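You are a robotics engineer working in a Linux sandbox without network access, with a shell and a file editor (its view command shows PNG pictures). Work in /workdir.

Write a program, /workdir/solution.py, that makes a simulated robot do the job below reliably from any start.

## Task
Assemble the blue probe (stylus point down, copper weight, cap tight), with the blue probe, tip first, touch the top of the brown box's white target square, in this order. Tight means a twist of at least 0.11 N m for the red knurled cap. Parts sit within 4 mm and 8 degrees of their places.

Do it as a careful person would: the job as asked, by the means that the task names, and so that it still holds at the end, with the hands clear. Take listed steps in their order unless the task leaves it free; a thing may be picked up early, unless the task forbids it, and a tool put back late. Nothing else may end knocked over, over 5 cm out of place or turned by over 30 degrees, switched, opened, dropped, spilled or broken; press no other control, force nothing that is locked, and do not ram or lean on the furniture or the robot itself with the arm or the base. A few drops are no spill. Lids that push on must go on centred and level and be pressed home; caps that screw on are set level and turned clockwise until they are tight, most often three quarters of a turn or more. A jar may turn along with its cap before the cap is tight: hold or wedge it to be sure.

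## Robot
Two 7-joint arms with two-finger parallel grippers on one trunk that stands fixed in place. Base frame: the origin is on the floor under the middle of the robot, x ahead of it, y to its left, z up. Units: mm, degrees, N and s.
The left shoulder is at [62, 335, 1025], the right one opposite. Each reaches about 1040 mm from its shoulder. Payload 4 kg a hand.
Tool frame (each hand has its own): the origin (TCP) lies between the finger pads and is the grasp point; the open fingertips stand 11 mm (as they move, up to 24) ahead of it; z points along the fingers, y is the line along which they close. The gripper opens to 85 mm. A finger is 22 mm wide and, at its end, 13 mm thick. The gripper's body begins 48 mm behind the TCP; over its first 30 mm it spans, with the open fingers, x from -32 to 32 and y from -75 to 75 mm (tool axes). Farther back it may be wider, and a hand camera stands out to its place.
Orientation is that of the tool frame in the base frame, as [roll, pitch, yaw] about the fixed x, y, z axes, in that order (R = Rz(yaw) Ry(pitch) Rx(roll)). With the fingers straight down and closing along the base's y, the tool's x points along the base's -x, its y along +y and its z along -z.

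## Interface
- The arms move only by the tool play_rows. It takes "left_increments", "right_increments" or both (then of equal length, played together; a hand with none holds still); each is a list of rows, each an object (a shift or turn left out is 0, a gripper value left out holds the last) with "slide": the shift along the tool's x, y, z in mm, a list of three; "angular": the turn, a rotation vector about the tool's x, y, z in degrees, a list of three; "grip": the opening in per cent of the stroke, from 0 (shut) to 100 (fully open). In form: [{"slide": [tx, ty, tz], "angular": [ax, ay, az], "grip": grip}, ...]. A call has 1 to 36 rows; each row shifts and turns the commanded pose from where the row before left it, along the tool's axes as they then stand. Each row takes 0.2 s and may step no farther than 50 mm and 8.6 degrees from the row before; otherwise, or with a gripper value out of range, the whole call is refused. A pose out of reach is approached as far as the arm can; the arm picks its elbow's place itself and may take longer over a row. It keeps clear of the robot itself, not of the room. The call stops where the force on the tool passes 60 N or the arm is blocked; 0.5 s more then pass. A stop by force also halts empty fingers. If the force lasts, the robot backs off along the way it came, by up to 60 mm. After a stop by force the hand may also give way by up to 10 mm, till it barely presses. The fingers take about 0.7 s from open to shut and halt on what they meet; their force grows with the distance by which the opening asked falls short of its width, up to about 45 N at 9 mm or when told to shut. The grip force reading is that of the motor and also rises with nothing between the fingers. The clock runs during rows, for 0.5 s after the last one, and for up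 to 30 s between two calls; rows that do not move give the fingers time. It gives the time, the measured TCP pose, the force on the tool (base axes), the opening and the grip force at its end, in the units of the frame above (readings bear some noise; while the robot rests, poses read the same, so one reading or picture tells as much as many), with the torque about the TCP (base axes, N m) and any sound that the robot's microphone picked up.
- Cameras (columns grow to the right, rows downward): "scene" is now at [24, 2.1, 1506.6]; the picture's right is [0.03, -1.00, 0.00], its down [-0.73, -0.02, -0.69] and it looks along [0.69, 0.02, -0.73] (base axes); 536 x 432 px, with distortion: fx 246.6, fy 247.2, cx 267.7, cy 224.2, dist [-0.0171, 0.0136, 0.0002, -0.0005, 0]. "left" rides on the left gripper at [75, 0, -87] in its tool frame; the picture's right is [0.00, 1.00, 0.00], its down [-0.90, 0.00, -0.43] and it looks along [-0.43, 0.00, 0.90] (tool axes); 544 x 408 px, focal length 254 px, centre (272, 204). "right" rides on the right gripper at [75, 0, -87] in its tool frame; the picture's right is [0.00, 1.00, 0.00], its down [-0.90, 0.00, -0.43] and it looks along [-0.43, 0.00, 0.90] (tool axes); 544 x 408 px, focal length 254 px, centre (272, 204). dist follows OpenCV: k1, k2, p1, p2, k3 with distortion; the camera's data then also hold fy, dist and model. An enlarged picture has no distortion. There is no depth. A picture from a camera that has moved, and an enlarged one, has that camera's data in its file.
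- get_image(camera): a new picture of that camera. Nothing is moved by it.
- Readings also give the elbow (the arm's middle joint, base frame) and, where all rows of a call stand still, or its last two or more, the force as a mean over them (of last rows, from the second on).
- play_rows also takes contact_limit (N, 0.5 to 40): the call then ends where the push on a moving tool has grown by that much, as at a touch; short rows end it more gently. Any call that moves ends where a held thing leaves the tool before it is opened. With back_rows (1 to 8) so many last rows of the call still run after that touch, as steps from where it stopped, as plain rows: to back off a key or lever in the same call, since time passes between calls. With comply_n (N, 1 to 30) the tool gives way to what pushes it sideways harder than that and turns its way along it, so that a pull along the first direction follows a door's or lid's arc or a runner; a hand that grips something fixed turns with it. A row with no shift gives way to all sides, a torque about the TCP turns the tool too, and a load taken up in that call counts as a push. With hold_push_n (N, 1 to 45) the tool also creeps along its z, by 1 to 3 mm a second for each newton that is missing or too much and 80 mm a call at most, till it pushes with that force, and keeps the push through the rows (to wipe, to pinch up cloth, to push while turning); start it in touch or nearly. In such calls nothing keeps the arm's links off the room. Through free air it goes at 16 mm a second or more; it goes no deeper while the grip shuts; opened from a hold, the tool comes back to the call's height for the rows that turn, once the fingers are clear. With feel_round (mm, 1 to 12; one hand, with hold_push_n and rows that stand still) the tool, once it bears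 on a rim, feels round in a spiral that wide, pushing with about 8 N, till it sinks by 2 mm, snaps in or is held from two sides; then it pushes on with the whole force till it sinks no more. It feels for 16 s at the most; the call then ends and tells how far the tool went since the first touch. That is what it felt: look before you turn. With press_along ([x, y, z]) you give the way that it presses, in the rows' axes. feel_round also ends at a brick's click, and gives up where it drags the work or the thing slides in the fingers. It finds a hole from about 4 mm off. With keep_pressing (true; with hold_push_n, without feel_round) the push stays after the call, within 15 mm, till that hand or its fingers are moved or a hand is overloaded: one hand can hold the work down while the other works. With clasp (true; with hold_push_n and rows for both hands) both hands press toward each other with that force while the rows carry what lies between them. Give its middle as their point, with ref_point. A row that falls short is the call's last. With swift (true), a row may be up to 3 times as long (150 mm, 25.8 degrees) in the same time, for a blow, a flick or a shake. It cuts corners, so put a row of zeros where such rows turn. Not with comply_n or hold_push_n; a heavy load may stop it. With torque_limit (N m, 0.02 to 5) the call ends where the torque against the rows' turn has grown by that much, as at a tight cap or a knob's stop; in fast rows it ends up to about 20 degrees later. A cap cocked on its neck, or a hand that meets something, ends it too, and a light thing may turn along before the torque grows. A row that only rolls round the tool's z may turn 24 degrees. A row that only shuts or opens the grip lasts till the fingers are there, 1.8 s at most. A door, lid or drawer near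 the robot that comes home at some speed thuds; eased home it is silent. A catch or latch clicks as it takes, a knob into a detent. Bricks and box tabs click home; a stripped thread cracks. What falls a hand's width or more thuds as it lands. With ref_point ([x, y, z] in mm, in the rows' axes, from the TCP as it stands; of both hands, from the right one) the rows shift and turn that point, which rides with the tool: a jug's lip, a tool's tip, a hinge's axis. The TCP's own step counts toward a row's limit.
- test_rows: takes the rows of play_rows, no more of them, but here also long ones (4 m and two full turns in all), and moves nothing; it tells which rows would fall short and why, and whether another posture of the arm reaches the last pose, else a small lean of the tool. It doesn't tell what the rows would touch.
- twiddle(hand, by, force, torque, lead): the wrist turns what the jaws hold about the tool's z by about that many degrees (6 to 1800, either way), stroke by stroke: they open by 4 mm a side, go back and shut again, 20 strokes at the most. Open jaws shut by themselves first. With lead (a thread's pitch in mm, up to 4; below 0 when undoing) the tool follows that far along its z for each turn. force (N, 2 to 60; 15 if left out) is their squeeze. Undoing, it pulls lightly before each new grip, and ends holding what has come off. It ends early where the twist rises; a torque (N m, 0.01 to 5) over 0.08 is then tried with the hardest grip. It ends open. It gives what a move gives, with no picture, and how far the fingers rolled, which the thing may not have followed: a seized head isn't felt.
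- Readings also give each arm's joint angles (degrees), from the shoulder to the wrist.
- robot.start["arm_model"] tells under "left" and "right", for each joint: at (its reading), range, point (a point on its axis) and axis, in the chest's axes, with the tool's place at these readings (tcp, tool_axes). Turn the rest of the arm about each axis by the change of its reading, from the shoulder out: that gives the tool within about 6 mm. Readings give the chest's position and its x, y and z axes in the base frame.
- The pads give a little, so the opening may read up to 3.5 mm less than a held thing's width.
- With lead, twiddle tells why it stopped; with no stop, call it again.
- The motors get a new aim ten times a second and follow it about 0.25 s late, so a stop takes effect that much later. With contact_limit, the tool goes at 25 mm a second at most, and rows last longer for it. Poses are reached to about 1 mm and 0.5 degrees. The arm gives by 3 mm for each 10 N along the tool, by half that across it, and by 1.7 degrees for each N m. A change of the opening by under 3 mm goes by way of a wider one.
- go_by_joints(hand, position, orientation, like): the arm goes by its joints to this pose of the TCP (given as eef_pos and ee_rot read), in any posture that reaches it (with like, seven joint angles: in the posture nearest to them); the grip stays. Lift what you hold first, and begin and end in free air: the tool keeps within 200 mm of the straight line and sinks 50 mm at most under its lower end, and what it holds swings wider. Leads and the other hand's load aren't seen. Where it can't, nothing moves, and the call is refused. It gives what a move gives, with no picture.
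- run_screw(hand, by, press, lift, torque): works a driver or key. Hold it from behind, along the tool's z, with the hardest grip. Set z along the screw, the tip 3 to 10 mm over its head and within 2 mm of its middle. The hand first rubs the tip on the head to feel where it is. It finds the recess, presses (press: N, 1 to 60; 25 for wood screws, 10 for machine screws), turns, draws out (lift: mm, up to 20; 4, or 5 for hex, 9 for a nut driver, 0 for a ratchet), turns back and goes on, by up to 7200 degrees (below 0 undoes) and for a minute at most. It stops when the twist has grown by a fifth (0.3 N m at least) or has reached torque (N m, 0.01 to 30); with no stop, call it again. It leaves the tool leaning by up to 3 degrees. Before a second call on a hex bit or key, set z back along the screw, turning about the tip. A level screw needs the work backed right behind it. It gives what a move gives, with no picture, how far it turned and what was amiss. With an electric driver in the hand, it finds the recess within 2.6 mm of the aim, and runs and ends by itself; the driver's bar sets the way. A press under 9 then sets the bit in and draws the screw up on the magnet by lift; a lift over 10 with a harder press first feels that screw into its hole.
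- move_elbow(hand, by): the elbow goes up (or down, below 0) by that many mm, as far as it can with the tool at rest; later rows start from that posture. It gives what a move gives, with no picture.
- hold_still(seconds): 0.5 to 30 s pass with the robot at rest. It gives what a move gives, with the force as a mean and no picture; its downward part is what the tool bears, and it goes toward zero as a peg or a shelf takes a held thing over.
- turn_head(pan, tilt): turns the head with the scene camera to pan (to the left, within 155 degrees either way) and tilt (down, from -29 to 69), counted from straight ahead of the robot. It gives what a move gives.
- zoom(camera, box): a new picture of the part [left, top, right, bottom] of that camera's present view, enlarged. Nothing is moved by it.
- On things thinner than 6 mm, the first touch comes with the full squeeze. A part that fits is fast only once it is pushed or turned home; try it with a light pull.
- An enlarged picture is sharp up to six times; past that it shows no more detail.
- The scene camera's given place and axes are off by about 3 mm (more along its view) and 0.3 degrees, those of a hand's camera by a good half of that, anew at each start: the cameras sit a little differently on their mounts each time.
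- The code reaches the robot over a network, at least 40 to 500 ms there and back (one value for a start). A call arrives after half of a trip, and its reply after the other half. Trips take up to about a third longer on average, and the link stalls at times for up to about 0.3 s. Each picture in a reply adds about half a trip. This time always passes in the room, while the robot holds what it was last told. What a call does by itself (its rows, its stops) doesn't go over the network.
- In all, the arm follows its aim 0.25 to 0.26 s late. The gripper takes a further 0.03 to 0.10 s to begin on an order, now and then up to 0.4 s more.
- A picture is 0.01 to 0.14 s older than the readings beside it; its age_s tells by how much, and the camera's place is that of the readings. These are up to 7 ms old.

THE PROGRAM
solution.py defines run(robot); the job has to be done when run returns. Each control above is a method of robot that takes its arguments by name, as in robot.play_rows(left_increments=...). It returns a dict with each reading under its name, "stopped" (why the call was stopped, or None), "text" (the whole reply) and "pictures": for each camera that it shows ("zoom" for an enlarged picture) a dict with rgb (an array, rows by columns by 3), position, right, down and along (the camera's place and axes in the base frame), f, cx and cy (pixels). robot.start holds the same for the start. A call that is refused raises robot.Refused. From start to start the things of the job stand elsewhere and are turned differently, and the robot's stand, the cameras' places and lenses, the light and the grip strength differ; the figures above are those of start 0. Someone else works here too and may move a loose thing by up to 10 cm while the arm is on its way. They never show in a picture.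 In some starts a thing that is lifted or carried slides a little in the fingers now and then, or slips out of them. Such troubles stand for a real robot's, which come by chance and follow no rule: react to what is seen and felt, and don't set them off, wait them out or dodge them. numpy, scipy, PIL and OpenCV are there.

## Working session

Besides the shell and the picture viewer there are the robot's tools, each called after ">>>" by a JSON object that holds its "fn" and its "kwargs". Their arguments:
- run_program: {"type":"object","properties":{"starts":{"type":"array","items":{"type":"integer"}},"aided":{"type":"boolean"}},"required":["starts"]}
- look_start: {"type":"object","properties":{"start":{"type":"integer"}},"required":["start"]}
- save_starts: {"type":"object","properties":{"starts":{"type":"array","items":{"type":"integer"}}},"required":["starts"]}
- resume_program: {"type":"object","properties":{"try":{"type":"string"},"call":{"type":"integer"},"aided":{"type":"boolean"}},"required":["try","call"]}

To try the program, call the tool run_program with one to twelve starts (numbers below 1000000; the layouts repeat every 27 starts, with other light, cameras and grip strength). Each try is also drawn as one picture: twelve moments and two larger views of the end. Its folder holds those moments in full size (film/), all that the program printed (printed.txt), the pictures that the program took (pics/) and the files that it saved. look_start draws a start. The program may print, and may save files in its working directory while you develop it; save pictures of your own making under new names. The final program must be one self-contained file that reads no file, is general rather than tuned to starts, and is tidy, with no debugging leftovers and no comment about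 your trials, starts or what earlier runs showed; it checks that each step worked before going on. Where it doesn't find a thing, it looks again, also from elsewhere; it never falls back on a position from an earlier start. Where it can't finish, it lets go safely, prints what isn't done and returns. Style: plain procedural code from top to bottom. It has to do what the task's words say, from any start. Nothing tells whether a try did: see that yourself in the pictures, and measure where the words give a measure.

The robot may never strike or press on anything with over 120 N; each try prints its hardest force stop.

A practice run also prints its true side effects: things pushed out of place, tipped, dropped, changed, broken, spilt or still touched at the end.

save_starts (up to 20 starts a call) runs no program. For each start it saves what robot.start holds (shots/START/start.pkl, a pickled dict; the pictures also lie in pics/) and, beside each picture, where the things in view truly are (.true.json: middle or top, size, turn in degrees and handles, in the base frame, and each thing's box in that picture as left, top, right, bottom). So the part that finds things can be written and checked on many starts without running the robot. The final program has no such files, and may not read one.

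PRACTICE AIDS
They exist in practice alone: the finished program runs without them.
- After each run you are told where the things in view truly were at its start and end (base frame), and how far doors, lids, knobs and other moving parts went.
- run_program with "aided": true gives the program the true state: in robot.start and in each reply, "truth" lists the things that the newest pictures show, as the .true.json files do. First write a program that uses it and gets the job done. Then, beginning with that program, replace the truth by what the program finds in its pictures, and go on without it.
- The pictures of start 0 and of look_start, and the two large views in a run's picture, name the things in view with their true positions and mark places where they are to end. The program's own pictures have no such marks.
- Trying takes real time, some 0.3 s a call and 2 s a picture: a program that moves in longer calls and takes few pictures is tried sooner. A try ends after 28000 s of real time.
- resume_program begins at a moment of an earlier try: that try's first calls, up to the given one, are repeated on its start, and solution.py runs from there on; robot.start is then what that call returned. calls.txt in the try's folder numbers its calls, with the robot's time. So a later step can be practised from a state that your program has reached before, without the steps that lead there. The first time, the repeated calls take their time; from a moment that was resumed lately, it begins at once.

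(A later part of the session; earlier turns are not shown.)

```bash
cd /workdir && cat src/f_job.py dev/harness.py dev/brief.sh
```

```text
# ---------------------------------------------------------------- the job

def uppermost_part(robot):
    """What shows in the barrel from straight above: the 'weight', the 'stylus', or None."""
    mouth = WORLD['stand']['p'] + UP * MOUTH
    hand = nearer_hand(mouth)
    park(robot, other(hand))
    R = view_pose(hand, mouth, 0, 25)[1]
    go_over(robot, hand, np.append((mouth - R @ CAMERAS[hand]['position'])[:2], clear_height(hand, R)), R)
    pic = photograph(robot, hand, mouth, 40)
    ring = project(pic, np.array([round_about(mouth - UP * 50, 4.6, 36)]))
    red, _, blue = sample(cv2.blur(pic['rgb'], (5, 5)), ring)[0].astype(float).T
    blueness = np.median((blue - red) / (blue + red + 10))
    return 'weight' if blueness < -0.2 else 'stylus' if blueness < 0.3 else None


def insert(robot, name):
    """Drop the stylus or the weight into the barrel."""
    if uppermost_part(robot) == name:
        return
    spot(robot, 'box')
    goal = WORLD['stand']['p'] + UP * (MOUTH + 1.5 - GRIPS[name]['down_to'])
    hand = pick_up(robot, name, locate(robot, name), goal)
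    if not fit_into(robot, hand, goal):
        raise Setback(f'the {name} does not go into the barrel')
    let_go(robot, hand)
    WORLD[name] = dict(p=goal)
    if uppermost_part(robot) != name:
        raise Setback(f'the {name} does not show in the barrel')


def insert_stylus(robot):
    insert(robot, 'stylus')


def insert_weight(robot):
    insert(robot, 'weight')


def cap_height(cap):
    """How high the cap sits over the origin of the probe's stand, if it is level and on its axis."""
    if cap is None or cap['R'][2, 2] < np.cos(np.radians(7)):
        return np.inf
    x, y, z = cap['p'] - WORLD['stand']['p']
    return z if np.hypot(x, y) < 3 else np.inf


def cap_on_stand(robot):
    return inspect(robot, 'cap', WORLD['stand']['p'] + UP * CAP_SET)


def set_cap(robot, cap):
    goal = WORLD['stand']['p'] + UP * CAP_SET
    hand = pick_up(robot, 'cap', cap, goal)
    fit_into(robot, hand, goal)
    let_go(robot, hand)
    WORLD['cap'] = dict(p=goal)
    if cap_height(cap_on_stand(robot)) > CAP_SET + 2.5:
        raise Setback('the cap does not sit on its thread')


def plan_hands():
    """Which hand turns the cap, its pose above it, and the other hand's pose beside the barrel."""
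    stand, points = WORLD['stand']['p'], hand_points(48)
    plans = []
    for hand in SIDE:
        over = upright_at(hand, stand + UP * CAP_SET, grip_offset('cap', 0, 12), 0, points)
        beside = upright_at(other(hand), stand, grip_offset('probe', 85, 12), 85, points)
        plans.append((over[0] + beside[0], hand, over[1:], beside[1:]))
    return min(plans, key=lambda plan: plan[0])[1:]


def reach_round(robot, hand, p, R):
    approach(robot, hand, p, R)
    grip(robot, hand, 48)
    lower_to(robot, hand, p, R)
    settle(robot, hand, p)


def twist(robot, hand, by):
    """Turn the cap. Returns True once it has taken the tightening torque."""
    READINGS.update(robot.twiddle(hand=hand, by=by, force=25, torque=0.2 if by > 0 else 0.4, lead=float(np.copysign(1.5, by))))
    AIM[hand] = tool_pose(hand)
    return 'rose to the torque' in READINGS['text']


def tighten_cap(robot):
    """One hand holds the barrel while the other screws the cap down."""
    spot(robot, 'box')
    map_heights()
    turner, over, beside = plan_hands()
    holder = other(turner)
    reach_round(robot, holder, *beside)
    close_on(robot, holder, 'probe', 44)
    reach_round(robot, turner, *over)
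    if WORLD.pop('cap_cocked', False):
        twist(robot, turner, -360)
    tight = any(twist(robot, turner, 1080) for _ in range(4))
    let_go(robot, turner)
    park(robot, turner)
    grip(robot, holder, 48)
    height = cap_height(cap_on_stand(robot))
    if not tight or height > (CAP_SET + CAP_TIGHT) / 2:
        WORLD['cap_cocked'] = tight
        raise Setback('the cap is not screwed home')


def close_probe(robot):
    spot(robot, 'box')
    cap = locate(robot, 'cap')
    if cap_height(cap) > CAP_SET + 2.5:
        set_cap(robot, cap)
    tighten_cap(robot)


def find_probe(robot):
    """The assembled probe: in its stand, or else wherever it lies."""
    cap = cap_on_stand(robot)
    WORLD['stand_empty'] = cap_height(cap) == np.inf
    if WORLD['stand_empty']:
        return locate(robot, 'probe')
    return dict(shape=CLOSED_PROBE, p=cap['p'] - UP * CAP_TIGHT, R=np.eye(3), views=cap['views'])


def check_tip_over(robot, hand, square):
    """Make sure, looking between the fingers, that the square lies under the probe's tip."""
    pic = photograph(robot, hand, square['p'], 90, hide_hand=False)
    insist_held(hand)
    probe = held_thing(hand)
    paint_over(pic['free'], edges_in(pic, probe)[1], 0)
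    now = refine(square, [pic], (3, 3, 0.3, 1, 1, 3))
    tip = probe['p'] + probe['R'][:, 2] * lower_end(probe)
    if now['score'] < SURE * 0.6 or np.linalg.norm((tip - now['p'])[:2]) > 8:
        raise Setback('the white square is not under the tip')


def touch_square(robot):
    probe = find_probe(robot)
    box = spot(robot, 'box')
    WORLD.setdefault('square', box)
    square = locate(robot, 'square')
    goal = square['p'] - UP * lower_end(probe)
    hand = pick_up(robot, 'probe', probe, goal)
    p = bring_over(robot, hand, goal, 8)
    check_tip_over(robot, hand, square)

    # The stylus slides some mm into the barrel before it bears on the weight and the cap.
    felt = not slide(robot, hand, p - UP * 18, step=2, contact_limit=3)
    insist_held(hand)
    if not felt or tool_pose(hand)[0][2] > p[2] + 2:
        raise Setback('the tip did not meet the square at its height')
    press_down(robot, hand, 3)
    check_tip_over(robot, hand, square)


def stow_probe(robot):
    home = WORLD['stand']['p']
    hand = next(iter(HELD), None)
    if hand is None:
        spot(robot, 'box')
        probe = find_probe(robot)
        if np.linalg.norm(probe['p'] - home) < 4:
            return
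        hand = pick_up(robot, 'probe', probe, home)
    if not fit_into(robot, hand, home):
        raise Setback('the probe does not go into its stand')
    let_go(robot, hand)
    WORLD['probe'] = dict(p=home)
    if cap_height(cap_on_stand(robot)) > CAP_TIGHT + 3:
        raise Setback('the probe does not sit in its stand')


STEPS = [(calibrate, 'find the probe'), (insert_stylus, 'put the stylus in'), (insert_weight, 'put the weight in'),
         (close_probe, 'screw the cap on'), (touch_square, 'touch the white square'), (stow_probe, 'put the probe back')]


def attempt(robot, step, *arguments):
    try:
        step(robot, *arguments)
    except (Setback, robot.Refused) as setback:
        print('Setback:', setback)
        WORLD['failed'] += WORLD['trying']
        return False
    finally:
        WORLD['trying'] = []
    return True


def withdraw(robot):
    """Set down what is still held, and get both hands clear, the upper one first."""
    for hand in sorted(SIDE, key=lambda h: -AIM[h][0][2]):
        if still_held(hand):
            attempt(robot, put_back, hand)
        attempt(robot, clear_away, hand)


def run(robot):
    begin(robot)
    for number, (step, _) in enumerate(STEPS):
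        for _ in range(6):
            if attempt(robot, step):
                break
            withdraw(robot)
        else:
            print('Not done:', ', '.join(task for _, task in STEPS[number:]))
            return
    withdraw(robot)
    print('Done: the probe is assembled, has touched the white square and stands in its holder.')


# ======== development harness (not part of the final program)
import pickle as _pk, time as _time, traceback as _tb
_LOG=[]; _TXT=[]; _T={}
_TN={'stylus':('steel stylus',27),'weight':('copper weight',0),'cap':('red knurled cap',0),'stand':('blue probe',9),'probe':('blue probe',9),'box':('brown test box',30),'square':('white target square',2.5)}
def _say(*a): _TXT.append(f"{READINGS.get('clock',0):6.1f} "+' '.join(str(x) for x in a))
def _r(v,n=1): return np.round(np.array(v,float),n).tolist()
def _err(name,t):
    if t is None: return 'None'
    n,z=_TN[name]; tr=_T.get(n); a=t['R'][:,2]
    s=f"{name} p{_r(t['p'])} tilt {np.degrees(np.arccos(np.clip(a[2],-1,1))):.1f} score {t.get('score',0):.2f}"
    if tr: s+=f" ERR{_r(t['p']-a*z-tr['centre'])} truetilt {tr['tilt']}"
    return s
class _Robot:
    def __init__(s,r): s.r=r; s.start=r.start; s.Refused=r.Refused; s.n=0
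    def __getattr__(s,k):
        def call(**kw):
            s.n+=1
            try: r=getattr(s.r,k)(**kw)
            except s.Refused as e: _say(f'#{s.n} REFUSED',k,e); raise
            if 'truth' in r: _T.update({t['name']:t for t in r['truth']})
            h=kw.get('hand') or next((x.split('_')[0] for x in kw if x.endswith('increments')),None)
            if k=='test_rows': _say(f'   #{s.n} test',h,'SHORT '+r['text'][:200] if 'would fall short' in r['text'] else 'ok')
            elif h:
                ex=[l[:230] for l in r['text'].split('\n') if not l.startswith(('left_','right_','chest','head','clock')) and 'joints allow' not in l]
                _TXT.append(f"{r['clock']:6.1f}    #{s.n} {k[:4]} {h[0]} {r[h+'_eef_pos']} {_r(r[h+'_ee_rot'],0)} F{r[h+'_contact_force']} gap {r[h+'_finger_gap']} j{[int(x) for x in r[h+'_joint angles']]} {ex or ''}")
            return r
        return call
def _slim(t): return {k:v for k,v in t.items() if k!='views'} if isinstance(t,dict) else t
def _wrap(name,after):
    f=globals()[name]
    def g(*a,**k):
        r=f(*a,**k); after(r,*a,**k); return r
    globals()[name]=g
import sys as _sys
def _caller():
    f=_sys._getframe(); out=[]
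    while f:
        if f.f_code.co_name not in ('g','_caller','_photo','<listcomp>','<lambda>','call') and f.f_code.co_filename==_caller.__code__.co_filename: out.append(f.f_code.co_name)
        f=f.f_back
    return out
def _photo(pic,robot,camera,point,width,**k):
    pic['id']=len(_LOG)
    _LOG.append(dict({k:pic[k] for k in ('position','axes','f','centre')},png=cv2.imencode('.png',pic['rgb'])[1],free=cv2.imencode('.png',(pic['free']*255).astype(np.uint8))[1],camera=camera,point=point,truth=dict(_T),by=_caller(),fits=[],table=WORLD['table'],
        tool={h:tool_pose(h) for h in SIDE},gap={h:gap(h) for h in SIDE},held={h:dict(v) for h,v in HELD.items()},world={k:_slim(v) for k,v in WORLD.items() if k not in('survey','heights','room')}))
    _say(f"pic {pic['id']} {camera} {'<'.join(_caller()[:3])}")
def _refined(t,thing,pics,*a,**k):
    for p in pics:
        if 'id' in p: _LOG[p['id']]['fits'].append(_slim(t))
_wrap('photograph',_photo); _wrap('refine',_refined)
_wrap('spot',lambda t,robot,name:_say('spot',_err(name,t)))
_wrap('inspect',lambda t,robot,name,p:_say('inspect',_r(p,0),_err(name,t)))
def _inhand(h):
    n,z=_TN[HELD[h]['name']]; tr=_T.get(n); p,R=tool_pose(h)
    return f"true_inhand{_r((tr['centre']+held_thing(h)['R'][:,2]*z-p)@R)}" if tr else ''
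_STATES={}
def _step(f):
    def g(robot):
        st=(dict(AIM),dict(HELD),{k:_slim(v) for k,v in WORLD.items() if k not in('survey','heights','room')},{c:dict(v,rgb=np.zeros(v['rgb'].shape[:2]+(0,))) for c,v in CAMERAS.items()})
        _STATES[robot.n]=(f.__name__,_pk.dumps(st)); _say('=== STEP',f.__name__,'after call',robot.n)
        r=f(robot)
        if f.__name__=='calibrate': _say('calib',_err('stand',WORLD['stand']),{c:_r(CAMERAS[c]['error'],2) for c in CAMERAS})
        return r
    g.__name__=f.__name__; return g
STEPS[:]=[(_step(f),t) for f,t in STEPS]
def _resume(name,state,until=None):
    b=begin
    def again(robot):
        b(robot); a,h,w,c=_pk.loads(state); AIM.update(a); HELD.update(h); WORLD.update(w); [CAMERAS[k].update(v) for k,v in c.items()]
    globals()['begin']=again
    names=[f.__name__ for f,_ in STEPS]; STEPS[:]=STEPS[names.index(name):names.index(until)+1 if until else None]
_wrap('check_grip',lambda t,robot,h:_say('grip',_r(HELD[h]['p']),round(held_angle(h),1),_inhand(h),_err(HELD[h]['name'],held_thing(h))))
_wrap('pick_up',lambda h,*a:_say('lifted',_r(HELD[h]['p']),round(held_angle(h),1),_inhand(h)))
_wrap('cap_on_stand',lambda t,*a:_say('cap_on',_r(t['p']-WORLD['stand']['p']) if t else ''))
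_wrap('uppermost_part',lambda t,*a:_say('uppermost',t))
for _n in ('plan_grasp','plan_shift'): _wrap(_n,lambda t,*a,_n=_n:_say(_n,_r(t[0]),*((t[1],_r(t[2]),'z',_r(t[3][:,2],2),'x',_r(t[3][:,0],2),t[4]) if len(t)>1 else ())))
_print=print
def print(*a): _say('PRINT',*a); _print(f"{READINGS.get('clock',0):.0f}s",*a)
_run=run
def run(robot):
    t0=_time.time(); c0=_time.process_time(); r=_Robot(robot)
    try: _run(r)
    except Exception: _say(_tb.format_exc()); _print(_tb.format_exc()[-600:])
    _print(f'{r.n} calls {len(_LOG)} pics real {_time.time()-t0:.0f}s cpu {_time.process_time()-c0:.0f}s')
    open('log.txt','w').write('\n'.join(_TXT)+'\n'); _pk.dump(_LOG,open('log.pkl','wb')); _pk.dump(_STATES,open('states.pkl','wb'))
#!/bin/bash
# brief.sh run-glob [pattern]
for d in /workdir/runs/$1; do echo "--- $d"; grep -v '#[0-9]* \(play\|hold\|test\|go_b\)' $d/log.txt | grep -v ' pic \|spot \|STEP' | sed 's/, /,/g' | grep "${2:-.}" | cut -c1-${3:-200}; done
```

>>> {"fn": "run_program", "kwargs": {"starts": [13,5,2,10,23,12], "aided": true}}

```text
start 13: the program ran to its end; ended at 619 s after 286 calls; force stops 0; side effects: none; picture: runs/018_start13/film.png
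truly, at the start (base frame, mm): steel stylus middle [508.0, -13.0, 839.0], turned -64.0 degrees; copper weight middle [537.0, -78.0, 844.0], turned -55.0 degrees; red knurled cap middle [647.0, -70.0, 809.0], turned 160.0 degrees; blue probe middle [610.0, -10.0, 879.0], turned -90.0 degrees; white target square middle [683.0, 144.0, 865.0], turned 37.0 degrees; grey stylus rack middle [520.0, -37.0, 818.0], turned -64.0 degrees; green target square middle [641.0, 158.0, 862.0], turned -100.0 degrees; blue target square middle [689.0, 118.0, 862.0], turned -93.0 degrees; brown test box middle [662.0, 115.0, 830.0], turned -92.0 degrees
truly, at the end (base frame, mm): steel stylus middle [610.0, -10.0, 845.0], turned -109.0 degrees; copper weight middle [611.0, -10.0, 894.0], turned -73.0 degrees; red knurled cap middle [611.0, -10.0, 916.0], turned 90.0 degrees; blue probe middle [611.0, -10.0, 879.0], turned -92.0 degrees; white target square middle [683.0, 144.0, 865.0], turned 37.0 degrees
truly, parts that move: green start button slides from 0 (shut) to 4 (open) mm: -0 at the start, -0 to -0 on the way, -0 at the end; red power switch turns from 0 (shut) to 90 (open) degrees: 90 at the start, 90 to 90 on the way, 90 at the end; blue camera button slides from 0 (shut) to 4 (open) mm: -0 at the start, -0 to -0 on the way, -0 at the end
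619s Done: the probe is assembled, has touched the white square and stands in its holder.
286 calls 52 pics real 796s cpu 33s

start 5: the program ran to its end; ended at 630 s after 300 calls; force stops 0; side effects: none; picture: runs/018_start5/film.png
truly, at the start (base frame, mm): steel stylus middle [537.0, -32.0, 839.0], turned -125.0 degrees; copper weight middle [507.0, -76.0, 844.0], turned -125.0 degrees; red knurled cap middle [637.0, -76.0, 809.0], turned 45.0 degrees; blue probe middle [560.0, 40.0, 879.0], turned -90.0 degrees; white target square middle [629.0, 237.0, 865.0], turned -67.0 degrees; grey stylus rack middle [521.0, -55.0, 818.0], turned -125.0 degrees; green test triangle middle [727.0, -63.0, 807.0], turned 20.0 degrees
truly, at the end (base frame, mm): steel stylus middle [561.0, 39.0, 845.0], turned -114.0 degrees; copper weight middle [561.0, 39.0, 894.0], turned -124.0 degrees; red knurled cap middle [561.0, 40.0, 916.0], turned 93.0 degrees; blue probe middle [561.0, 40.0, 879.0], turned -104.0 degrees; white target square middle [629.0, 237.0, 865.0], turned -67.0 degrees
truly, parts that move: blue camera button slides from 0 (shut) to 4 (open) mm: -0 at the start, -0 to -0 on the way, -0 at the end; green start button slides from 0 (shut) to 4 (open) mm: -0 at the start, -0 to -0 on the way, -0 at the end
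630s Done: the probe is assembled, has touched the white square and stands in its holder.
300 calls 52 pics real 790s cpu 31s

start 2: the program ran to its end; ended at 571 s after 272 calls; force stops 0; side effects: none; picture: runs/018_start2/film.png
truly, at the start (base frame, mm): steel stylus middle [342.0, 331.0, 839.0], turned -73.0 degrees; copper weight middle [358.0, 280.0, 844.0], turned -73.0 degrees; red knurled cap middle [501.0, 245.0, 809.0], turned 49.0 degrees; blue probe middle [368.0, 424.0, 879.0], turned -45.0 degrees; white target square middle [366.0, 555.0, 862.0], turned 98.0 degrees; green target square middle [269.0, 582.0, 862.0], turned -40.0 degrees; blue target square middle [327.0, 603.0, 862.0], turned -33.0 degrees; brown test box middle [316.0, 578.0, 830.0], turned -32.0 degrees; grey stylus rack middle [350.0, 305.0, 818.0], turned -73.0 degrees; green test triangle middle [559.0, 470.0, 807.0], turned 65.0 degrees; brass test cylinder middle [580.0, 551.0, 820.0], turned 45.0 degrees
truly, at the end (base frame, mm): steel stylus middle [369.0, 425.0, 845.0], turned 128.0 degrees; copper weight middle [368.0, 425.0, 894.0], turned -87.0 degrees; red knurled cap middle [368.0, 425.0, 916.0], turned 80.0 degrees; blue probe middle [368.0, 425.0, 879.0], turned -45.0 degrees; white target square middle [366.0, 555.0, 862.0], turned 98.0 degrees; green target square middle [269.0, 582.0, 862.0], turned -40.0 degrees; blue target square middle [327.0, 603.0, 862.0], turned -33.0 degrees; brown test box middle [316.0, 578.0, 830.0], turned -32.0 degrees; grey stylus rack middle [350.0, 305.0, 818.0], turned -73.0 degrees
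truly, parts that move: blue camera button slides from 0 (shut) to 4 (open) mm: -0 at the start, -0 to -0 on the way, -0 at the end; black stop button slides from 0 (shut) to 4 (open) mm: -0 at the start, -0 to -0 on the way, -0 at the end; green start button slides from 0 (shut) to 4 (open) mm: -0 at the start, -0 to -0 on the way, -0 at the end; red power switch turns from 0 (shut) to 90 (open) degrees: 90 at the start, 90 to 90 on the way, 90 at the end
570s Done: the probe is assembled, has touched the white square and stands in its holder.
272 calls 52 pics real 716s cpu 33s

start 10: the program ran to its end; ended at 855 s after 500 calls; force stops 0; side effects: none; picture: runs/018_start10/film.png
truly, at the start (base frame, mm): steel stylus middle [716.0, -51.0, 839.0], turned -12.0 degrees; copper weight middle [733.0, -132.0, 807.0], turned -21.0 degrees; red knurled cap middle [578.0, 23.0, 809.0], turned 72.0 degrees; blue probe middle [651.0, 71.0, 879.0], turned -45.0 degrees; white target square middle [521.0, 257.0, 866.0], turned 130.0 degrees; green target square middle [506.0, 244.0, 862.0], turned -63.0 degrees; blue target square middle [568.0, 242.0, 862.0], turned -55.0 degrees; brown test box middle [548.0, 222.0, 830.0], turned -54.0 degrees; grey stylus rack middle [742.0, -56.0, 818.0], turned -12.0 degrees
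truly, at the end (base frame, mm): steel stylus middle [648.0, 68.0, 899.0], turned -64.0 degrees; copper weight middle [731.0, -131.0, 807.0], turned -34.0 degrees; red knurled cap middle [578.0, 23.0, 809.0], turned 72.0 degrees; blue probe middle [650.0, 71.0, 879.0], turned -44.0 degrees; white target square middle [521.0, 257.0, 866.0], turned 130.0 degrees
truly, parts that move: blue camera button slides from 0 (shut) to 4 (open) mm: -0 at the start, -0 to -0 on the way, -0 at the end
199s Setback: the stylus does not go into the barrel
398s Setback: it found no way there; nothing moved
477s Setback: it found no way there; nothing moved
572s Setback: the weight was stopped above its place
664s Setback: it found no way there; nothing moved
747s Setback: it found no way there; nothing moved
828s Setback: it found no way there; nothing moved
855s Not done: put the weight in, screw the cap on, touch the white square, put the probe back
500 calls 81 pics real 1017s cpu 71s

start 23: the program ran to its end; ended at 741 s after 353 calls; force stops 0; side effects: none; picture: runs/018_start23/film.png
truly, at the start (base frame, mm): steel stylus middle [604.0, -44.0, 839.0], turned -119.0 degrees; copper weight middle [546.0, -193.0, 807.0], turned 157.0 degrees; red knurled cap middle [493.0, -97.0, 809.0], turned -70.0 degrees; blue probe middle [560.0, 40.0, 879.0], turned -90.0 degrees; white target square middle [520.0, 121.0, 862.0], turned 64.0 degrees; green target square middle [475.0, 200.0, 862.0], turned -76.0 degrees; blue target square middle [535.0, 184.0, 862.0], turned -68.0 degrees; brown test box middle [512.0, 170.0, 830.0], turned -67.0 degrees; grey stylus rack middle [591.0, -68.0, 818.0], turned -119.0 degrees
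truly, at the end (base frame, mm): copper weight middle [560.0, 41.0, 894.0], turned -138.0 degrees; red knurled cap middle [560.0, 41.0, 916.0], turned 5.0 degrees; blue probe middle [560.0, 41.0, 879.0], turned -56.0 degrees; white target square middle [520.0, 121.0, 862.0], turned 64.0 degrees
truly, parts that move: blue camera button slides from 0 (shut) to 4 (open) mm: -0 at the start, -0 to -0 on the way, -0 at the end; black stop button slides from 0 (shut) to 4 (open) mm: -0 at the start, -0 to -0 on the way, -0 at the end; green start button slides from 0 (shut) to 4 (open) mm: -0 at the start, -0 to -0 on the way, -0 at the end
590s Setback: the probe does not sit in its stand
741s Done: the probe is assembled, has touched the white square and stands in its holder.
353 calls 63 pics real 931s cpu 57s

start 12: the program ran to its end; ended at 822 s after 405 calls; force stops 0; side effects: none; picture: runs/018_start12/film.png
truly, at the start (base frame, mm): steel stylus middle [558.0, 113.0, 839.0], turned -94.0 degrees; copper weight middle [554.0, 60.0, 844.0], turned -94.0 degrees; red knurled cap middle [631.0, -18.0, 809.0], turned 147.0 degrees; blue probe middle [660.0, 140.0, 879.0], turned -90.0 degrees; white target square middle [711.0, 260.0, 865.0], turned 157.0 degrees; green target square middle [706.0, 290.0, 862.0], turned -66.0 degrees; grey stylus rack middle [556.0, 86.0, 818.0], turned -94.0 degrees; blue target square middle [768.0, 285.0, 862.0], turned -58.0 degrees; brown test box middle [747.0, 267.0, 830.0], turned -57.0 degrees
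truly, at the end (base frame, mm): steel stylus middle [661.0, 140.0, 845.0], turned -97.0 degrees; copper weight middle [661.0, 140.0, 894.0], turned -38.0 degrees; red knurled cap middle [661.0, 140.0, 916.0], turned -148.0 degrees; blue probe middle [661.0, 140.0, 879.0], turned -88.0 degrees; white target square middle [711.0, 261.0, 865.0], turned 157.0 degrees
truly, parts that move: blue camera button slides from 0 (shut) to 4 (open) mm: -0 at the start, -0 to -0 on the way, -0 at the end; white reset button slides from 0 (shut) to 4 (open) mm: -0 at the start, -0 to -0 on the way, -0 at the end; green start button slides from 0 (shut) to 4 (open) mm: -0 at the start, -0 to -0 on the way, -0 at the end
180s Setback: the left hand was stopped: stopped in row 2 (left hand): the held thing left the tool; the commanded pose is now the measured one
224s Setback: the right hand was stopped on its way down
283s Setback: the left hand was stopped on its way down
359s Setback: the weight had to be laid down for a new grip
822s Done: the probe is assembled, has touched the white square and stands in its holder.
405 calls 77 pics real 1031s cpu 50s
```

```bash
cd /workdir && dev/brief.sh '018_start10' '.' 220 | head -70
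```

```text
--- /workdir/runs/018_start10
  60.6 calib stand p[650.6,70.6,888.3] tilt 0.0 score 0.87 ERR[-0.4,-0.4,0.3] truetilt 0 {'scene': [0.72,-4.84,4.18,0.0,0.0,0.0],'right': [-1.11,-0.75,0.27,-0.0,0.01,0.0],'left': [0.08,1.66,-0.94,-0.11,-0.0,-0.01]}
  74.8 uppermost None
  96.2 inspect [714.0,-50.0,866.0] stylus p[715.1,-50.5,866.2] tilt 0.8 score 0.70 ERR[-0.6,0.8,0.2] truetilt 2
  96.2 plan_grasp 0.0 left [709.9,-47.5,887.8] z [0.3,-0.17,-0.94] x [0.81,-0.47,0.34] 32
 119.9 lifted [-1.7,0.0,22.8] 19.6 true_inhand[-3.3,-0.6,26.7]
 122.3 grip [-2.1,-0.2,22.7] 32.2 true_inhand[2.3,-0.5,28.7] stylus p[716.8,-51.4,1012.4] tilt 6.3 score 0.60 ERR[-5.8,3.1,3.5] truetilt 6
 126.9 grip [-2.1,-0.2,22.6] 31.8 true_inhand[0.8,0.4,28.4] stylus p[650.7,70.7,991.3] tilt 0.5 score 0.77 ERR[-5.1,2.5,3.3] truetilt 10
 198.9 PRINT Setback: the stylus does not go into the barrel
 201.2 grip [-8.4,-0.3,32.8] 31.8 true_inhand[8.2,0.2,32.0] stylus p[649.3,70.3,999.5] tilt 0.3 score 0.70 ERR[-12.7,5.1,-9.5] truetilt 22
 208.0 grip [-8.3,-0.1,33.0] 32.1 true_inhand[7.2,0.5,32.7] stylus p[713.1,-50.0,922.5] tilt 0.3 score 0.66 ERR[-10.9,6.9,-8.5] truetilt 22
 228.0 uppermost None
 272.5 inspect [694.0,74.0,866.0] stylus p[708.6,-40.8,833.5] tilt 85.4 score 0.50 ERR[0.2,1.2,-3.6] truetilt 85
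 272.5 plan_grasp 2.5 right [700.1,-36.1,852.5] z [0.08,-0.05,-1.0] x [-0.87,0.48,-0.09] 32
 272.5 plan_shift 0.8 left [699.2,-35.6,852.2] z [0.44,-0.24,-0.87] x [0.76,-0.42,0.5] 32.0
 300.5 lifted [-6.7,-0.0,21.6] 80.1 true_inhand[-8.8,0.7,17.6]
 302.9 grip [-6.7,-0.1,21.6] 80.2 true_inhand[-7.9,0.3,18.1] stylus p[711.9,-39.7,955.0] tilt 90.6 score 0.26 ERR[-0.4,0.3,-3.6] truetilt 90
 304.7 #182 REFUSED go_by_joints it found no way there; nothing moved
 320.3 grip [-11.2,-0.0,22.3] 80.8 true_inhand[-8.2,0.6,18.3] stylus p[650.4,70.8,987.4] tilt 0.5 score 0.61 ERR[2.2,2.7,-3.6] truetilt 1
 346.2 uppermost stylus
 347.5 uppermost stylus
 368.2 inspect [701.0,-124.0,837.0] weight p[731.9,-130.6,807.0] tilt 89.8 score 0.45 ERR[-1.1,1.4,0.0] truetilt 90
 368.2 plan_grasp 3.0 right [725.5,-141.1,825.7] z [0.09,0.15,-0.98] x [-0.52,-0.84,-0.18] 32
 368.2 plan_shift 0.0 right [724.9,-141.9,825.7] z [0.09,0.15,-0.98] x [0.52,0.84,0.17] 32.0
 388.9 lifted [-9.3,0.0,21.2] 80.0 true_inhand[-9.4,0.2,20.9]
 391.6 grip [-9.0,0.0,21.3] 80.2 true_inhand[-9.3,0.2,21.3] weight p[732.0,-131.3,956.9] tilt 92.5 score 0.72 ERR[0.0,-0.3,-0.1] truetilt 88
 393.2 #233 REFUSED go_by_joints it found no way there; nothing moved
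 398.0 #235 REFUSED go_by_joints it found no way there; nothing moved
 398.0 #236 REFUSED go_by_joints it found no way there; nothing moved
 398.0 PRINT Setback: it found no way there; nothing moved
 399.2 grip [-9.0,0.0,21.4] 80.2 true_inhand[-9.0,-0.3,21.3] weight p[693.9,-33.2,1029.7] tilt 58.8 score 0.78 ERR[-0.1,-0.2,-0.3] truetilt 121
 407.4 grip [-9.0,0.0,21.4] 80.2 true_inhand[-8.8,0.1,21.8] weight p[732.1,-131.0,839.4] tilt 90.1 score 0.72 ERR[0.1,-0.0,0.4] truetilt 90
 431.9 uppermost stylus
 451.2 inspect [731.0,-130.0,807.0] weight p[731.7,-130.6,807.0] tilt 89.5 score 0.70 ERR[-0.3,0.4,-0.0] truetilt 90
 451.2 plan_grasp 3.1 right [725.1,-141.1,825.7] z [0.1,0.15,-0.98] x [-0.52,-0.83,-0.18] 32
 451.2 plan_shift 0.0 right [724.6,-141.8,825.6] z [0.09,0.15,-0.98] x [0.52,0.83,0.17] 32.0
 470.0 lifted [-7.4,-0.0,20.4] 79.7 true_inhand[-7.9,0.4,20.9]
 472.8 grip [-7.6,0.0,20.4] 79.4 true_inhand[-8.3,-0.3,20.5] weight p[731.4,-132.5,954.9] tilt 91.9 score 0.70 ERR[-0.6,-0.5,-0.1] truetilt 88
 474.7 #281 REFUSED go_by_joints it found no way there; nothing moved
 474.7 #282 REFUSED go_by_joints it found no way there; nothing moved
 476.9 #284 REFUSED go_by_joints it found no way there; nothing moved
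 476.9 PRINT Setback: it found no way there; nothing moved
 478.1 grip [-7.8,-0.0,20.5] 80.3 true_inhand[-8.2,0.5,20.1] weight p[713.0,-79.4,1023.4] tilt 99.7 score 0.67 ERR[-0.0,-0.4,-0.6] truetilt 79
 486.2 grip [-8.0,0.0,20.4] 81.4 true_inhand[-7.7,-0.2,20.8] weight p[731.9,-131.7,839.4] tilt 91.4 score 0.72 ERR[-0.1,0.3,0.4] truetilt 89
 509.4 uppermost stylus
 528.6 inspect [731.0,-129.0,807.0] weight p[732.4,-130.4,807.0] tilt 90.0 score 0.71 ERR[0.4,0.6,0.0] truetilt 90
 528.6 plan_grasp 2.9 right [725.8,-140.8,825.7] z [0.09,0.15,-0.98] x [-0.53,-0.83,-0.17] 32
 528.6 plan_shift 0.0 right [725.2,-141.6,825.7] z [0.09,0.15,-0.98] x [0.53,0.83,0.17] 32.0
 547.0 lifted [-8.0,0.0,20.4] 79.8 true_inhand[-8.5,-0.4,20.5]
 549.8 grip [-8.3,-0.0,20.4] 81.9 true_inhand[-8.2,0.3,20.3] weight p[733.4,-131.1,955.9] tilt 94.2 score 0.71 ERR[0.4,-0.1,-0.1] truetilt 85
 551.6 #329 REFUSED go_by_joints it found no way there; nothing moved
 569.3 grip [-8.3,0.0,20.4] 82.5 true_inhand[-8.0,0.1,20.1] weight p[651.3,71.1,947.7] tilt 0.3 score 0.81 ERR[0.3,0.1,-0.3] truetilt 180
 571.7 PRINT Setback: the weight was stopped above its place
 573.7 grip [-8.4,0.1,20.4] 82.7 true_inhand[-8.0,-0.5,20.4] weight p[651.1,70.5,982.6] tilt 0.3 score 0.83 ERR[0.1,-0.5,-0.4] truetilt 180
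 575.4 #342 REFUSED go_by_joints it found no way there; nothing moved
 594.9 grip [-8.7,0.1,20.4] 84.9 true_inhand[-8.5,-0.3,19.6] weight p[731.8,-130.5,839.3] tilt 92.1 score 0.72 ERR[-0.2,0.5,-0.7] truetilt 87
 617.9 uppermost stylus
 637.0 inspect [731.0,-130.0,807.0] weight p[732.0,-130.9,807.0] tilt 89.4 score 0.66 ERR[-0.0,0.1,0.0] truetilt 90
 637.0 plan_grasp 3.2 right [725.3,-141.4,825.7] z [0.1,0.15,-0.98] x [-0.53,-0.83,-0.18] 32
 637.0 plan_shift 0.0 right [724.8,-142.1,825.6] z [0.09,0.15,-0.98] x [0.53,0.83,0.17] 32.0
 656.3 lifted [-8.1,0.0,20.5] 79.8 true_inhand[-8.0,-0.2,21.4]
 659.0 grip [-8.6,0.0,20.4] 81.5 true_inhand[-8.7,0.1,20.9] weight p[732.9,-131.3,956.4] tilt 94.3 score 0.74 ERR[-0.1,-0.3,0.4] truetilt 85
 660.8 #386 REFUSED go_by_joints it found no way there; nothing moved
 664.0 #388 REFUSED go_by_joints it found no way there; nothing moved
 664.0 #389 REFUSED go_by_joints it found no way there; nothing moved
 664.0 PRINT Setback: it found no way there; nothing moved
 665.3 grip [-8.6,-0.0,20.4] 81.7 true_inhand[-9.0,0.2,20.4] weight p[696.7,-29.1,1030.8] tilt 89.9 score 0.70 ERR[-0.3,-0.1,-0.2] truetilt 90
 672.9 grip [-8.7,0.1,20.5] 82.1 true_inhand[-9.1,0.1,20.4] weight p[731.8,-131.3,838.9] tilt 90.7 score 0.73 ERR[-0.2,-0.3,-0.1] truetilt 90
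 696.5 uppermost stylus
 716.3 inspect [700.0,-124.0,837.0] weight p[731.5,-130.9,807.0] tilt 89.8 score 0.71 ERR[0.5,0.1,-0.0] truetilt 90
```

```bash
cd /workdir && dev/brief.sh '018_start12' '.' 220; dev/brief.sh '018_start23' '.' 220
```

```text
--- /workdir/runs/018_start12
  61.4 calib stand p[660.0,139.9,888.7] tilt 0.0 score 0.85 ERR[0.0,-0.1,0.7] truetilt 0 {'scene': [0.7,-2.52,1.37,0.0,0.0,0.0],'right': [-0.12,-2.63,-0.23,0.08,0.01,0.0],'left': [0.49,-1.13,1.64,-0.03,0.06,0.01]}
  76.1 uppermost None
  96.4 inspect [559.0,114.0,867.0] stylus p[557.7,113.7,866.6] tilt 0.9 score 0.64 ERR[-0.5,0.3,0.6] truetilt 2
  96.4 plan_grasp 0.0 left [552.1,115.7,888.2] z [0.32,-0.12,-0.94] x [0.88,-0.32,0.34] 32
 112.3 lifted [-1.0,0.0,21.8] 20.2 true_inhand[-1.1,1.1,22.7]
 114.9 grip [-1.2,0.1,21.7] 20.3 true_inhand[-0.6,0.8,22.5] stylus p[558.7,112.9,1011.5] tilt 0.4 score 0.46 ERR[-0.5,1.0,0.5] truetilt 2
 119.5 grip [-1.3,0.1,21.7] 20.7 true_inhand[-0.6,1.1,22.2] stylus p[659.5,140.1,991.2] tilt 0.4 score 0.38 ERR[-0.7,1.1,0.2] truetilt 2
 136.2 uppermost stylus
 137.6 uppermost stylus
 157.1 inspect [579.0,63.0,815.0] weight p[553.5,60.1,844.6] tilt 0.2 score 0.85 ERR[-0.5,0.1,0.6] truetilt 0
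 157.1 plan_grasp 0.2 left [548.3,63.1,867.1] z [0.3,-0.17,-0.94] x [0.81,-0.47,0.34] 32
 173.8 lifted [-1.9,-0.0,22.8] 20.3 true_inhand[-1.9,0.2,23.2]
 176.4 grip [-2.1,0.2,22.7] 20.5 true_inhand[-2.1,0.7,23.2] weight p[552.1,59.5,964.4] tilt 0.4 score 0.71 ERR[0.1,0.5,0.4] truetilt 0
 179.5 PRINT Setback: the left hand was stopped: stopped in row 2 (left hand): the held thing left the tool; the commanded pose is now the measured one
 189.6 uppermost stylus
 207.9 inspect [584.0,-21.0,837.0] weight p[612.9,-25.7,807.4] tilt 89.7 score 0.58 ERR[0.9,0.3,0.4] truetilt 90
 207.9 plan_grasp 7.4 right [608.3,-37.1,826.1] z [0.07,0.17,-0.98] x [-0.37,-0.91,-0.18] 32
 207.9 plan_shift 0.1 left [604.3,-22.3,825.4] z [0.16,-0.06,-0.98] x [0.91,-0.37,0.17] 46
 224.4 PRINT Setback: the right hand was stopped on its way down
 240.0 uppermost stylus
 259.4 inspect [585.0,-21.0,837.0] weight p[613.5,-25.5,807.4] tilt 89.9 score 0.53 ERR[0.5,0.5,0.4] truetilt 90
 259.4 plan_grasp 6.9 left [609.0,-37.0,826.1] z [0.06,0.16,-0.98] x [-0.36,-0.92,-0.18] 32
 259.4 plan_shift 0.2 left [601.7,-20.9,825.7] z [0.32,-0.13,-0.94] x [0.87,-0.35,0.34] 46
 283.0 PRINT Setback: the left hand was stopped on its way down
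 295.8 uppermost stylus
 314.6 inspect [585.0,-21.0,837.0] weight p[613.4,-25.8,807.4] tilt 89.8 score 0.53 ERR[0.4,0.2,0.4] truetilt 90
 314.6 plan_grasp 10.8 right [608.8,-37.2,826.1] z [0.07,0.17,-0.98] x [-0.36,-0.92,-0.18] 32
 314.6 plan_shift 0.1 left [604.8,-22.4,825.4] z [0.16,-0.06,-0.98] x [0.92,-0.36,0.17] 46
 358.8 PRINT Setback: the weight had to be laid down for a new grip
 370.8 uppermost stylus
 388.2 inspect [612.0,-111.0,837.0] weight p[639.6,-120.1,807.5] tilt 89.9 score 0.63 ERR[0.6,-0.1,0.5] truetilt 90
 388.2 plan_grasp 0.0 right [642.9,-111.8,825.3] z [0.0,0.0,-1.0] x [0.36,0.93,0.0] 32
 388.2 plan_shift 0.0 right [634.0,-117.9,824.5] z [0.0,0.0,-1.0] x [0.93,-0.36,0.0] 46
 407.2 lifted [-9.6,-0.0,16.9] 89.9 true_inhand[-9.9,-0.5,17.1]
 409.9 grip [-9.7,0.0,16.9] 89.9 true_inhand[-10.0,0.1,18.0] weight p[639.1,-120.7,956.1] tilt 90.0 score 0.72 ERR[0.1,0.3,1.1] truetilt 90
 424.6 grip [-9.9,-0.0,16.3] 90.5 true_inhand[-11.4,-0.4,17.8] weight p[659.1,139.8,942.5] tilt 0.7 score 0.64 ERR[-0.9,-1.2,1.5] truetilt 0
 450.9 uppermost weight
 470.3 inspect [638.0,-18.0,810.0] cap p[639.3,-19.9,810.1] tilt 0.2 score 0.94 ERR[0.3,0.1,1.1] truetilt 0
 470.3 plan_grasp 0.0 left [637.7,-18.6,828.4] z [0.13,-0.11,-0.98] x [0.75,-0.63,0.17] 49
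 487.6 lifted [-1.6,-0.0,20.1] 10.0 true_inhand[-1.6,-0.1,20.6]
 490.3 grip [-1.8,0.1,20.0] 10.2 true_inhand[-2.1,0.4,20.3] cap p[639.4,-19.9,962.3] tilt 0.4 score 0.68 ERR[0.4,0.1,0.3] truetilt 0
 496.0 grip [-1.8,0.2,20.1] 10.4 true_inhand[-2.1,-0.2,20.2] cap p[660.4,138.8,943.2] tilt 0.5 score 0.67 ERR[0.4,-0.2,0.2] truetilt 0
 524.1 inspect [660.0,140.0,922.0] cap p[660.5,139.3,921.0] tilt 0.9 score 0.82 ERR[-0.5,-0.7,1.0] truetilt 0
 524.1 cap_on [0.5,-0.6,32.3]
 624.0    #313 twid l [660.1,140.1,935.5] [-180.0,0.0,160.0] F[0.6,0.9,-0.3] gap 45.9 j[3,53,-38,50,30,83,167] ['fingers rolled: 890.0','strokes: 6']
 660.5    #314 twid l [660.0,140.1,935.0] [-180.0,-1.0,-34.0] F[0.0,0.4,0.4] gap 46.7 j[16,48,-4,51,3,78,14] ['fingers rolled: 183.0','strokes: 4','stopped: the twist at the wrist rose to the torque asked for']
 690.3 inspect [660.0,140.0,922.0] cap p[660.1,139.9,917.1] tilt 0.2 score 0.81 ERR[0.1,-0.1,1.1] truetilt 0
 690.3 cap_on [0.1,-0.0,28.4]
 702.5 inspect [660.0,140.0,922.0] cap p[659.9,139.9,917.0] tilt 0.2 score 0.82 ERR[-0.1,-0.1,1.0] truetilt 0
 702.5 cap_on [-0.1,-0.0,28.3]
 723.4 inspect [713.0,259.0,866.0] square p[711.0,260.9,867.1] tilt 10.8 score 0.85 ERR[-0.5,0.7,-0.4] truetilt 8
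 723.4 plan_grasp 2.0 left [650.8,147.6,892.6] z [0.76,-0.64,-0.09] x [0.07,-0.06,1.0] 44
 748.6 lifted [-2.7,0.0,12.7] 84.7 true_inhand[-3.9,-0.4,13.4]
 751.9 grip [-2.8,0.0,12.6] 84.7 true_inhand[-3.1,0.4,13.6] probe p[660.4,139.9,1028.4] tilt 0.4 score 0.63 ERR[-0.5,0.9,0.4] truetilt 0
 758.7 grip [-2.9,0.2,12.7] 84.7 true_inhand[-3.1,-0.3,13.1] probe p[710.6,261.5,952.3] tilt 0.1 score 0.67 ERR[-0.4,-0.5,0.3] truetilt 0
 770.7 grip [-3.0,0.2,12.7] 84.7 true_inhand[-3.8,0.1,13.4] probe p[711.4,260.8,1027.9] tilt 0.0 score 0.71 ERR[-0.6,-0.2,0.9] truetilt 0
 777.6 grip [-3.0,0.2,12.7] 84.6 true_inhand[-3.0,-0.6,13.7] probe p[660.8,140.1,946.1] tilt 0.1 score 0.67 ERR[-1.2,0.1,0.1] truetilt 0
 815.3 inspect [660.0,140.0,922.0] cap p[660.7,139.3,916.6] tilt 0.1 score 0.84 ERR[-0.3,-0.7,0.6] truetilt 0
 815.3 cap_on [0.7,-0.7,27.9]
 821.6 PRINT Done: the probe is assembled,has touched the white square and stands in its holder.
--- /workdir/runs/018_start23
  60.1 calib stand p[560.0,40.1,888.4] tilt 0.0 score 0.85 ERR[-0.0,0.1,0.4] truetilt 0 {'scene': [-2.4,-3.59,2.28,0.0,0.0,0.0],'right': [-0.45,0.76,1.25,-0.08,-0.01,-0.02],'left': [0.81,1.14,-1.04,-0.07,0.02,-0.01]}
  75.1 uppermost None
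  94.4 inspect [604.0,-43.0,866.0] stylus p[604.9,-43.6,866.4] tilt 1.0 score 0.67 ERR[0.5,0.3,0.4] truetilt 2
  94.4 plan_grasp 0.0 left [601.1,-39.0,887.9] z [0.22,-0.26,-0.94] x [0.6,-0.72,0.34] 32
 118.6 lifted [-2.0,0.0,21.4] 20.4 true_inhand[-1.4,0.5,22.5]
 121.1 grip [-1.8,-0.1,21.5] 20.8 true_inhand[-0.9,1.1,22.5] stylus p[605.5,-42.6,1011.5] tilt 0.9 score 0.43 ERR[0.2,1.7,0.5] truetilt 3
 126.0 grip [-1.8,-0.2,21.6] 20.8 true_inhand[-1.2,1.5,21.8] stylus p[560.7,40.8,991.0] tilt 0.1 score 0.33 ERR[-0.3,1.8,0.0] truetilt 3
 142.7 uppermost stylus
 144.0 uppermost stylus
 163.6 inspect [524.0,-183.0,837.0] weight p[545.9,-193.3,807.2] tilt 89.6 score 0.64 ERR[-0.1,-0.3,0.2] truetilt 90
 163.6 plan_grasp 0.0 right [549.4,-185.2,825.1] z [0.0,0.01,-1.0] x [0.39,0.92,0.01] 32
 163.6 plan_shift 0.0 right [551.4,-195.7,824.2] z [0.0,0.0,-1.0] x [0.92,-0.39,0.0] 46
 183.7 lifted [-9.4,0.0,17.1] 90.1 true_inhand[-8.9,0.0,17.8]
 186.3 grip [-9.5,-0.1,17.2] 90.4 true_inhand[-9.6,0.6,17.7] weight p[543.4,-193.6,956.6] tilt 90.0 score 0.74 ERR[-0.6,0.4,0.6] truetilt 90
 188.0 #111 REFUSED go_by_joints it found no way there; nothing moved
 192.5 #113 REFUSED go_by_joints it found no way there; nothing moved
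 210.8 grip [-9.5,-0.1,17.3] 90.3 true_inhand[-9.5,0.4,17.7] weight p[560.3,39.9,943.0] tilt 0.1 score 0.79 ERR[-0.7,-0.1,-0.0] truetilt 180
 236.8 uppermost weight
 256.1 inspect [494.0,-96.0,810.0] cap p[493.7,-97.0,809.9] tilt 0.4 score 0.94 ERR[0.7,-0.0,0.9] truetilt 0
 256.1 plan_grasp 0.0 right [491.9,-98.1,828.1] z [0.15,0.09,-0.98] x [0.85,0.49,0.17] 49
 273.0 lifted [-1.6,-0.0,18.3] 10.6 true_inhand[-1.7,-0.3,18.8]
 275.6 grip [-2.3,-0.0,18.1] 10.9 true_inhand[-2.4,0.3,18.4] cap p[494.0,-96.7,958.3] tilt 1.0 score 0.64 ERR[-0.0,0.3,0.3] truetilt 1
 280.3 grip [-2.6,-0.1,17.9] 11.4 true_inhand[-2.5,-0.1,18.3] cap p[561.9,39.8,941.3] tilt 0.5 score 0.68 ERR[-0.1,-0.2,0.3] truetilt 1
 307.2 inspect [560.0,40.0,921.0] cap p[560.1,41.0,920.6] tilt 0.9 score 0.86 ERR[0.1,0.0,0.6] truetilt 0
 307.2 cap_on [0.2,1.0,32.1]
 404.4    #192 twid l [560.5,40.8,936.2] [180.0,1.0,140.0] F[0.9,0.2,0.4] gap 46.2 j[7,49,-49,66,36,78,167] ['fingers rolled: 910.0','strokes: 6']
 431.8    #193 twid l [560.5,41.3,935.8] [-179.0,0.0,-152.0] F[-0.1,0.3,-0.5] gap 47.2 j[13,45,-33,66,24,74,106] ['fingers rolled: 135.0','strokes: 3','stopped: the twist at the wrist rose to the torque asked for']
 467.8 inspect [560.0,40.0,921.0] cap p[560.0,40.1,916.4] tilt 0.8 score 0.86 ERR[0.0,0.1,0.4] truetilt 0
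 467.8 cap_on [0.0,0.0,28.0]
 479.1 inspect [560.0,40.0,921.0] cap p[559.9,40.1,916.2] tilt 0.8 score 0.86 ERR[-0.1,0.1,0.2] truetilt 0
 479.1 cap_on [-0.1,-0.0,27.8]
 497.1 inspect [519.0,120.0,866.0] square p[520.1,121.3,865.0] tilt 1.8 score 0.85 ERR[-0.0,0.3,0.5] truetilt 0
 497.1 plan_grasp 2.2 right [553.9,29.7,891.8] z [0.5,0.86,-0.09] x [0.04,0.08,1.0] 44
 526.4 lifted [-2.6,-0.0,11.7] 84.9 true_inhand[-2.3,-0.1,12.0]
 528.7 grip [-2.6,0.0,11.8] 85.2 true_inhand[-2.8,-0.1,12.4] probe p[559.8,38.5,1028.3] tilt 0.2 score 0.67 ERR[-0.2,-0.6,0.3] truetilt 0
 534.9 grip [-2.7,-0.0,11.8] 85.3 true_inhand[-2.6,-0.1,12.0] probe p[520.0,120.8,951.9] tilt 0.3 score 0.63 ERR[-0.0,-0.2,-0.1] truetilt 0
 547.0 grip [-2.7,-0.0,11.9] 85.3 true_inhand[-2.5,-0.4,12.3] probe p[521.1,122.5,1026.8] tilt 0.3 score 0.72 ERR[0.1,-0.6,-0.2] truetilt 0
 552.7 grip [-2.7,-0.1,11.9] 85.3 true_inhand[-2.3,0.1,12.6] probe p[558.5,40.4,944.7] tilt 0.2 score 0.70 ERR[-0.5,-0.6,-0.3] truetilt 0
 589.8 inspect [560.0,40.0,921.0] cap p[470.5,53.7,816.0] tilt 87.6 score 0.63 ERR[0.5,-0.3,1.0] truetilt 87
 589.8 cap_on [-89.5,13.6,-72.4]
 589.8 PRINT Setback: the probe does not sit in its stand
 608.6 inspect [560.0,40.0,921.0] cap p[470.5,53.6,816.0] tilt 87.5 score 0.63 ERR[0.5,-0.4,1.0] truetilt 87
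 608.6 cap_on [-89.5,13.6,-72.4]
 640.1 inspect [443.0,53.0,815.0] probe p[442.6,53.2,814.7] tilt 86.8 score 0.72 ERR[0.6,0.0,0.2] truetilt 87
 640.1 plan_grasp 0.2 right [445.3,50.3,831.3] z [-0.04,0.17,-0.98] x [1.0,0.03,-0.03] 44
 640.1 plan_shift 0.0 left [420.8,52.9,825.9] z [-0.17,-0.0,-0.98] x [0.98,0.01,-0.17] 44.0
 669.5 lifted [-2.2,-0.0,17.2] 85.0 true_inhand[-1.3,0.1,18.3]
 671.8 grip [-1.8,-0.0,17.3] 85.3 true_inhand[-1.6,-0.1,17.8] probe p[442.9,53.0,959.0] tilt 87.3 score 0.72 ERR[-0.1,-0.1,0.5] truetilt 87
 674.1 #327 REFUSED go_by_joints it found no way there; nothing moved
 698.2 grip [-1.7,-0.1,17.4] 85.4 true_inhand[-1.3,0.2,18.4] probe p[560.8,38.9,946.7] tilt 0.1 score 0.69 ERR[-0.3,-1.1,-0.3] truetilt 0
 735.9 inspect [560.0,40.0,921.0] cap p[560.1,40.8,916.6] tilt 0.9 score 0.86 ERR[0.1,-0.2,0.6] truetilt 0
 735.9 cap_on [0.1,0.7,28.1]
 741.2 PRINT Done: the probe is assembled,has touched the white square and stands in its holder.
```

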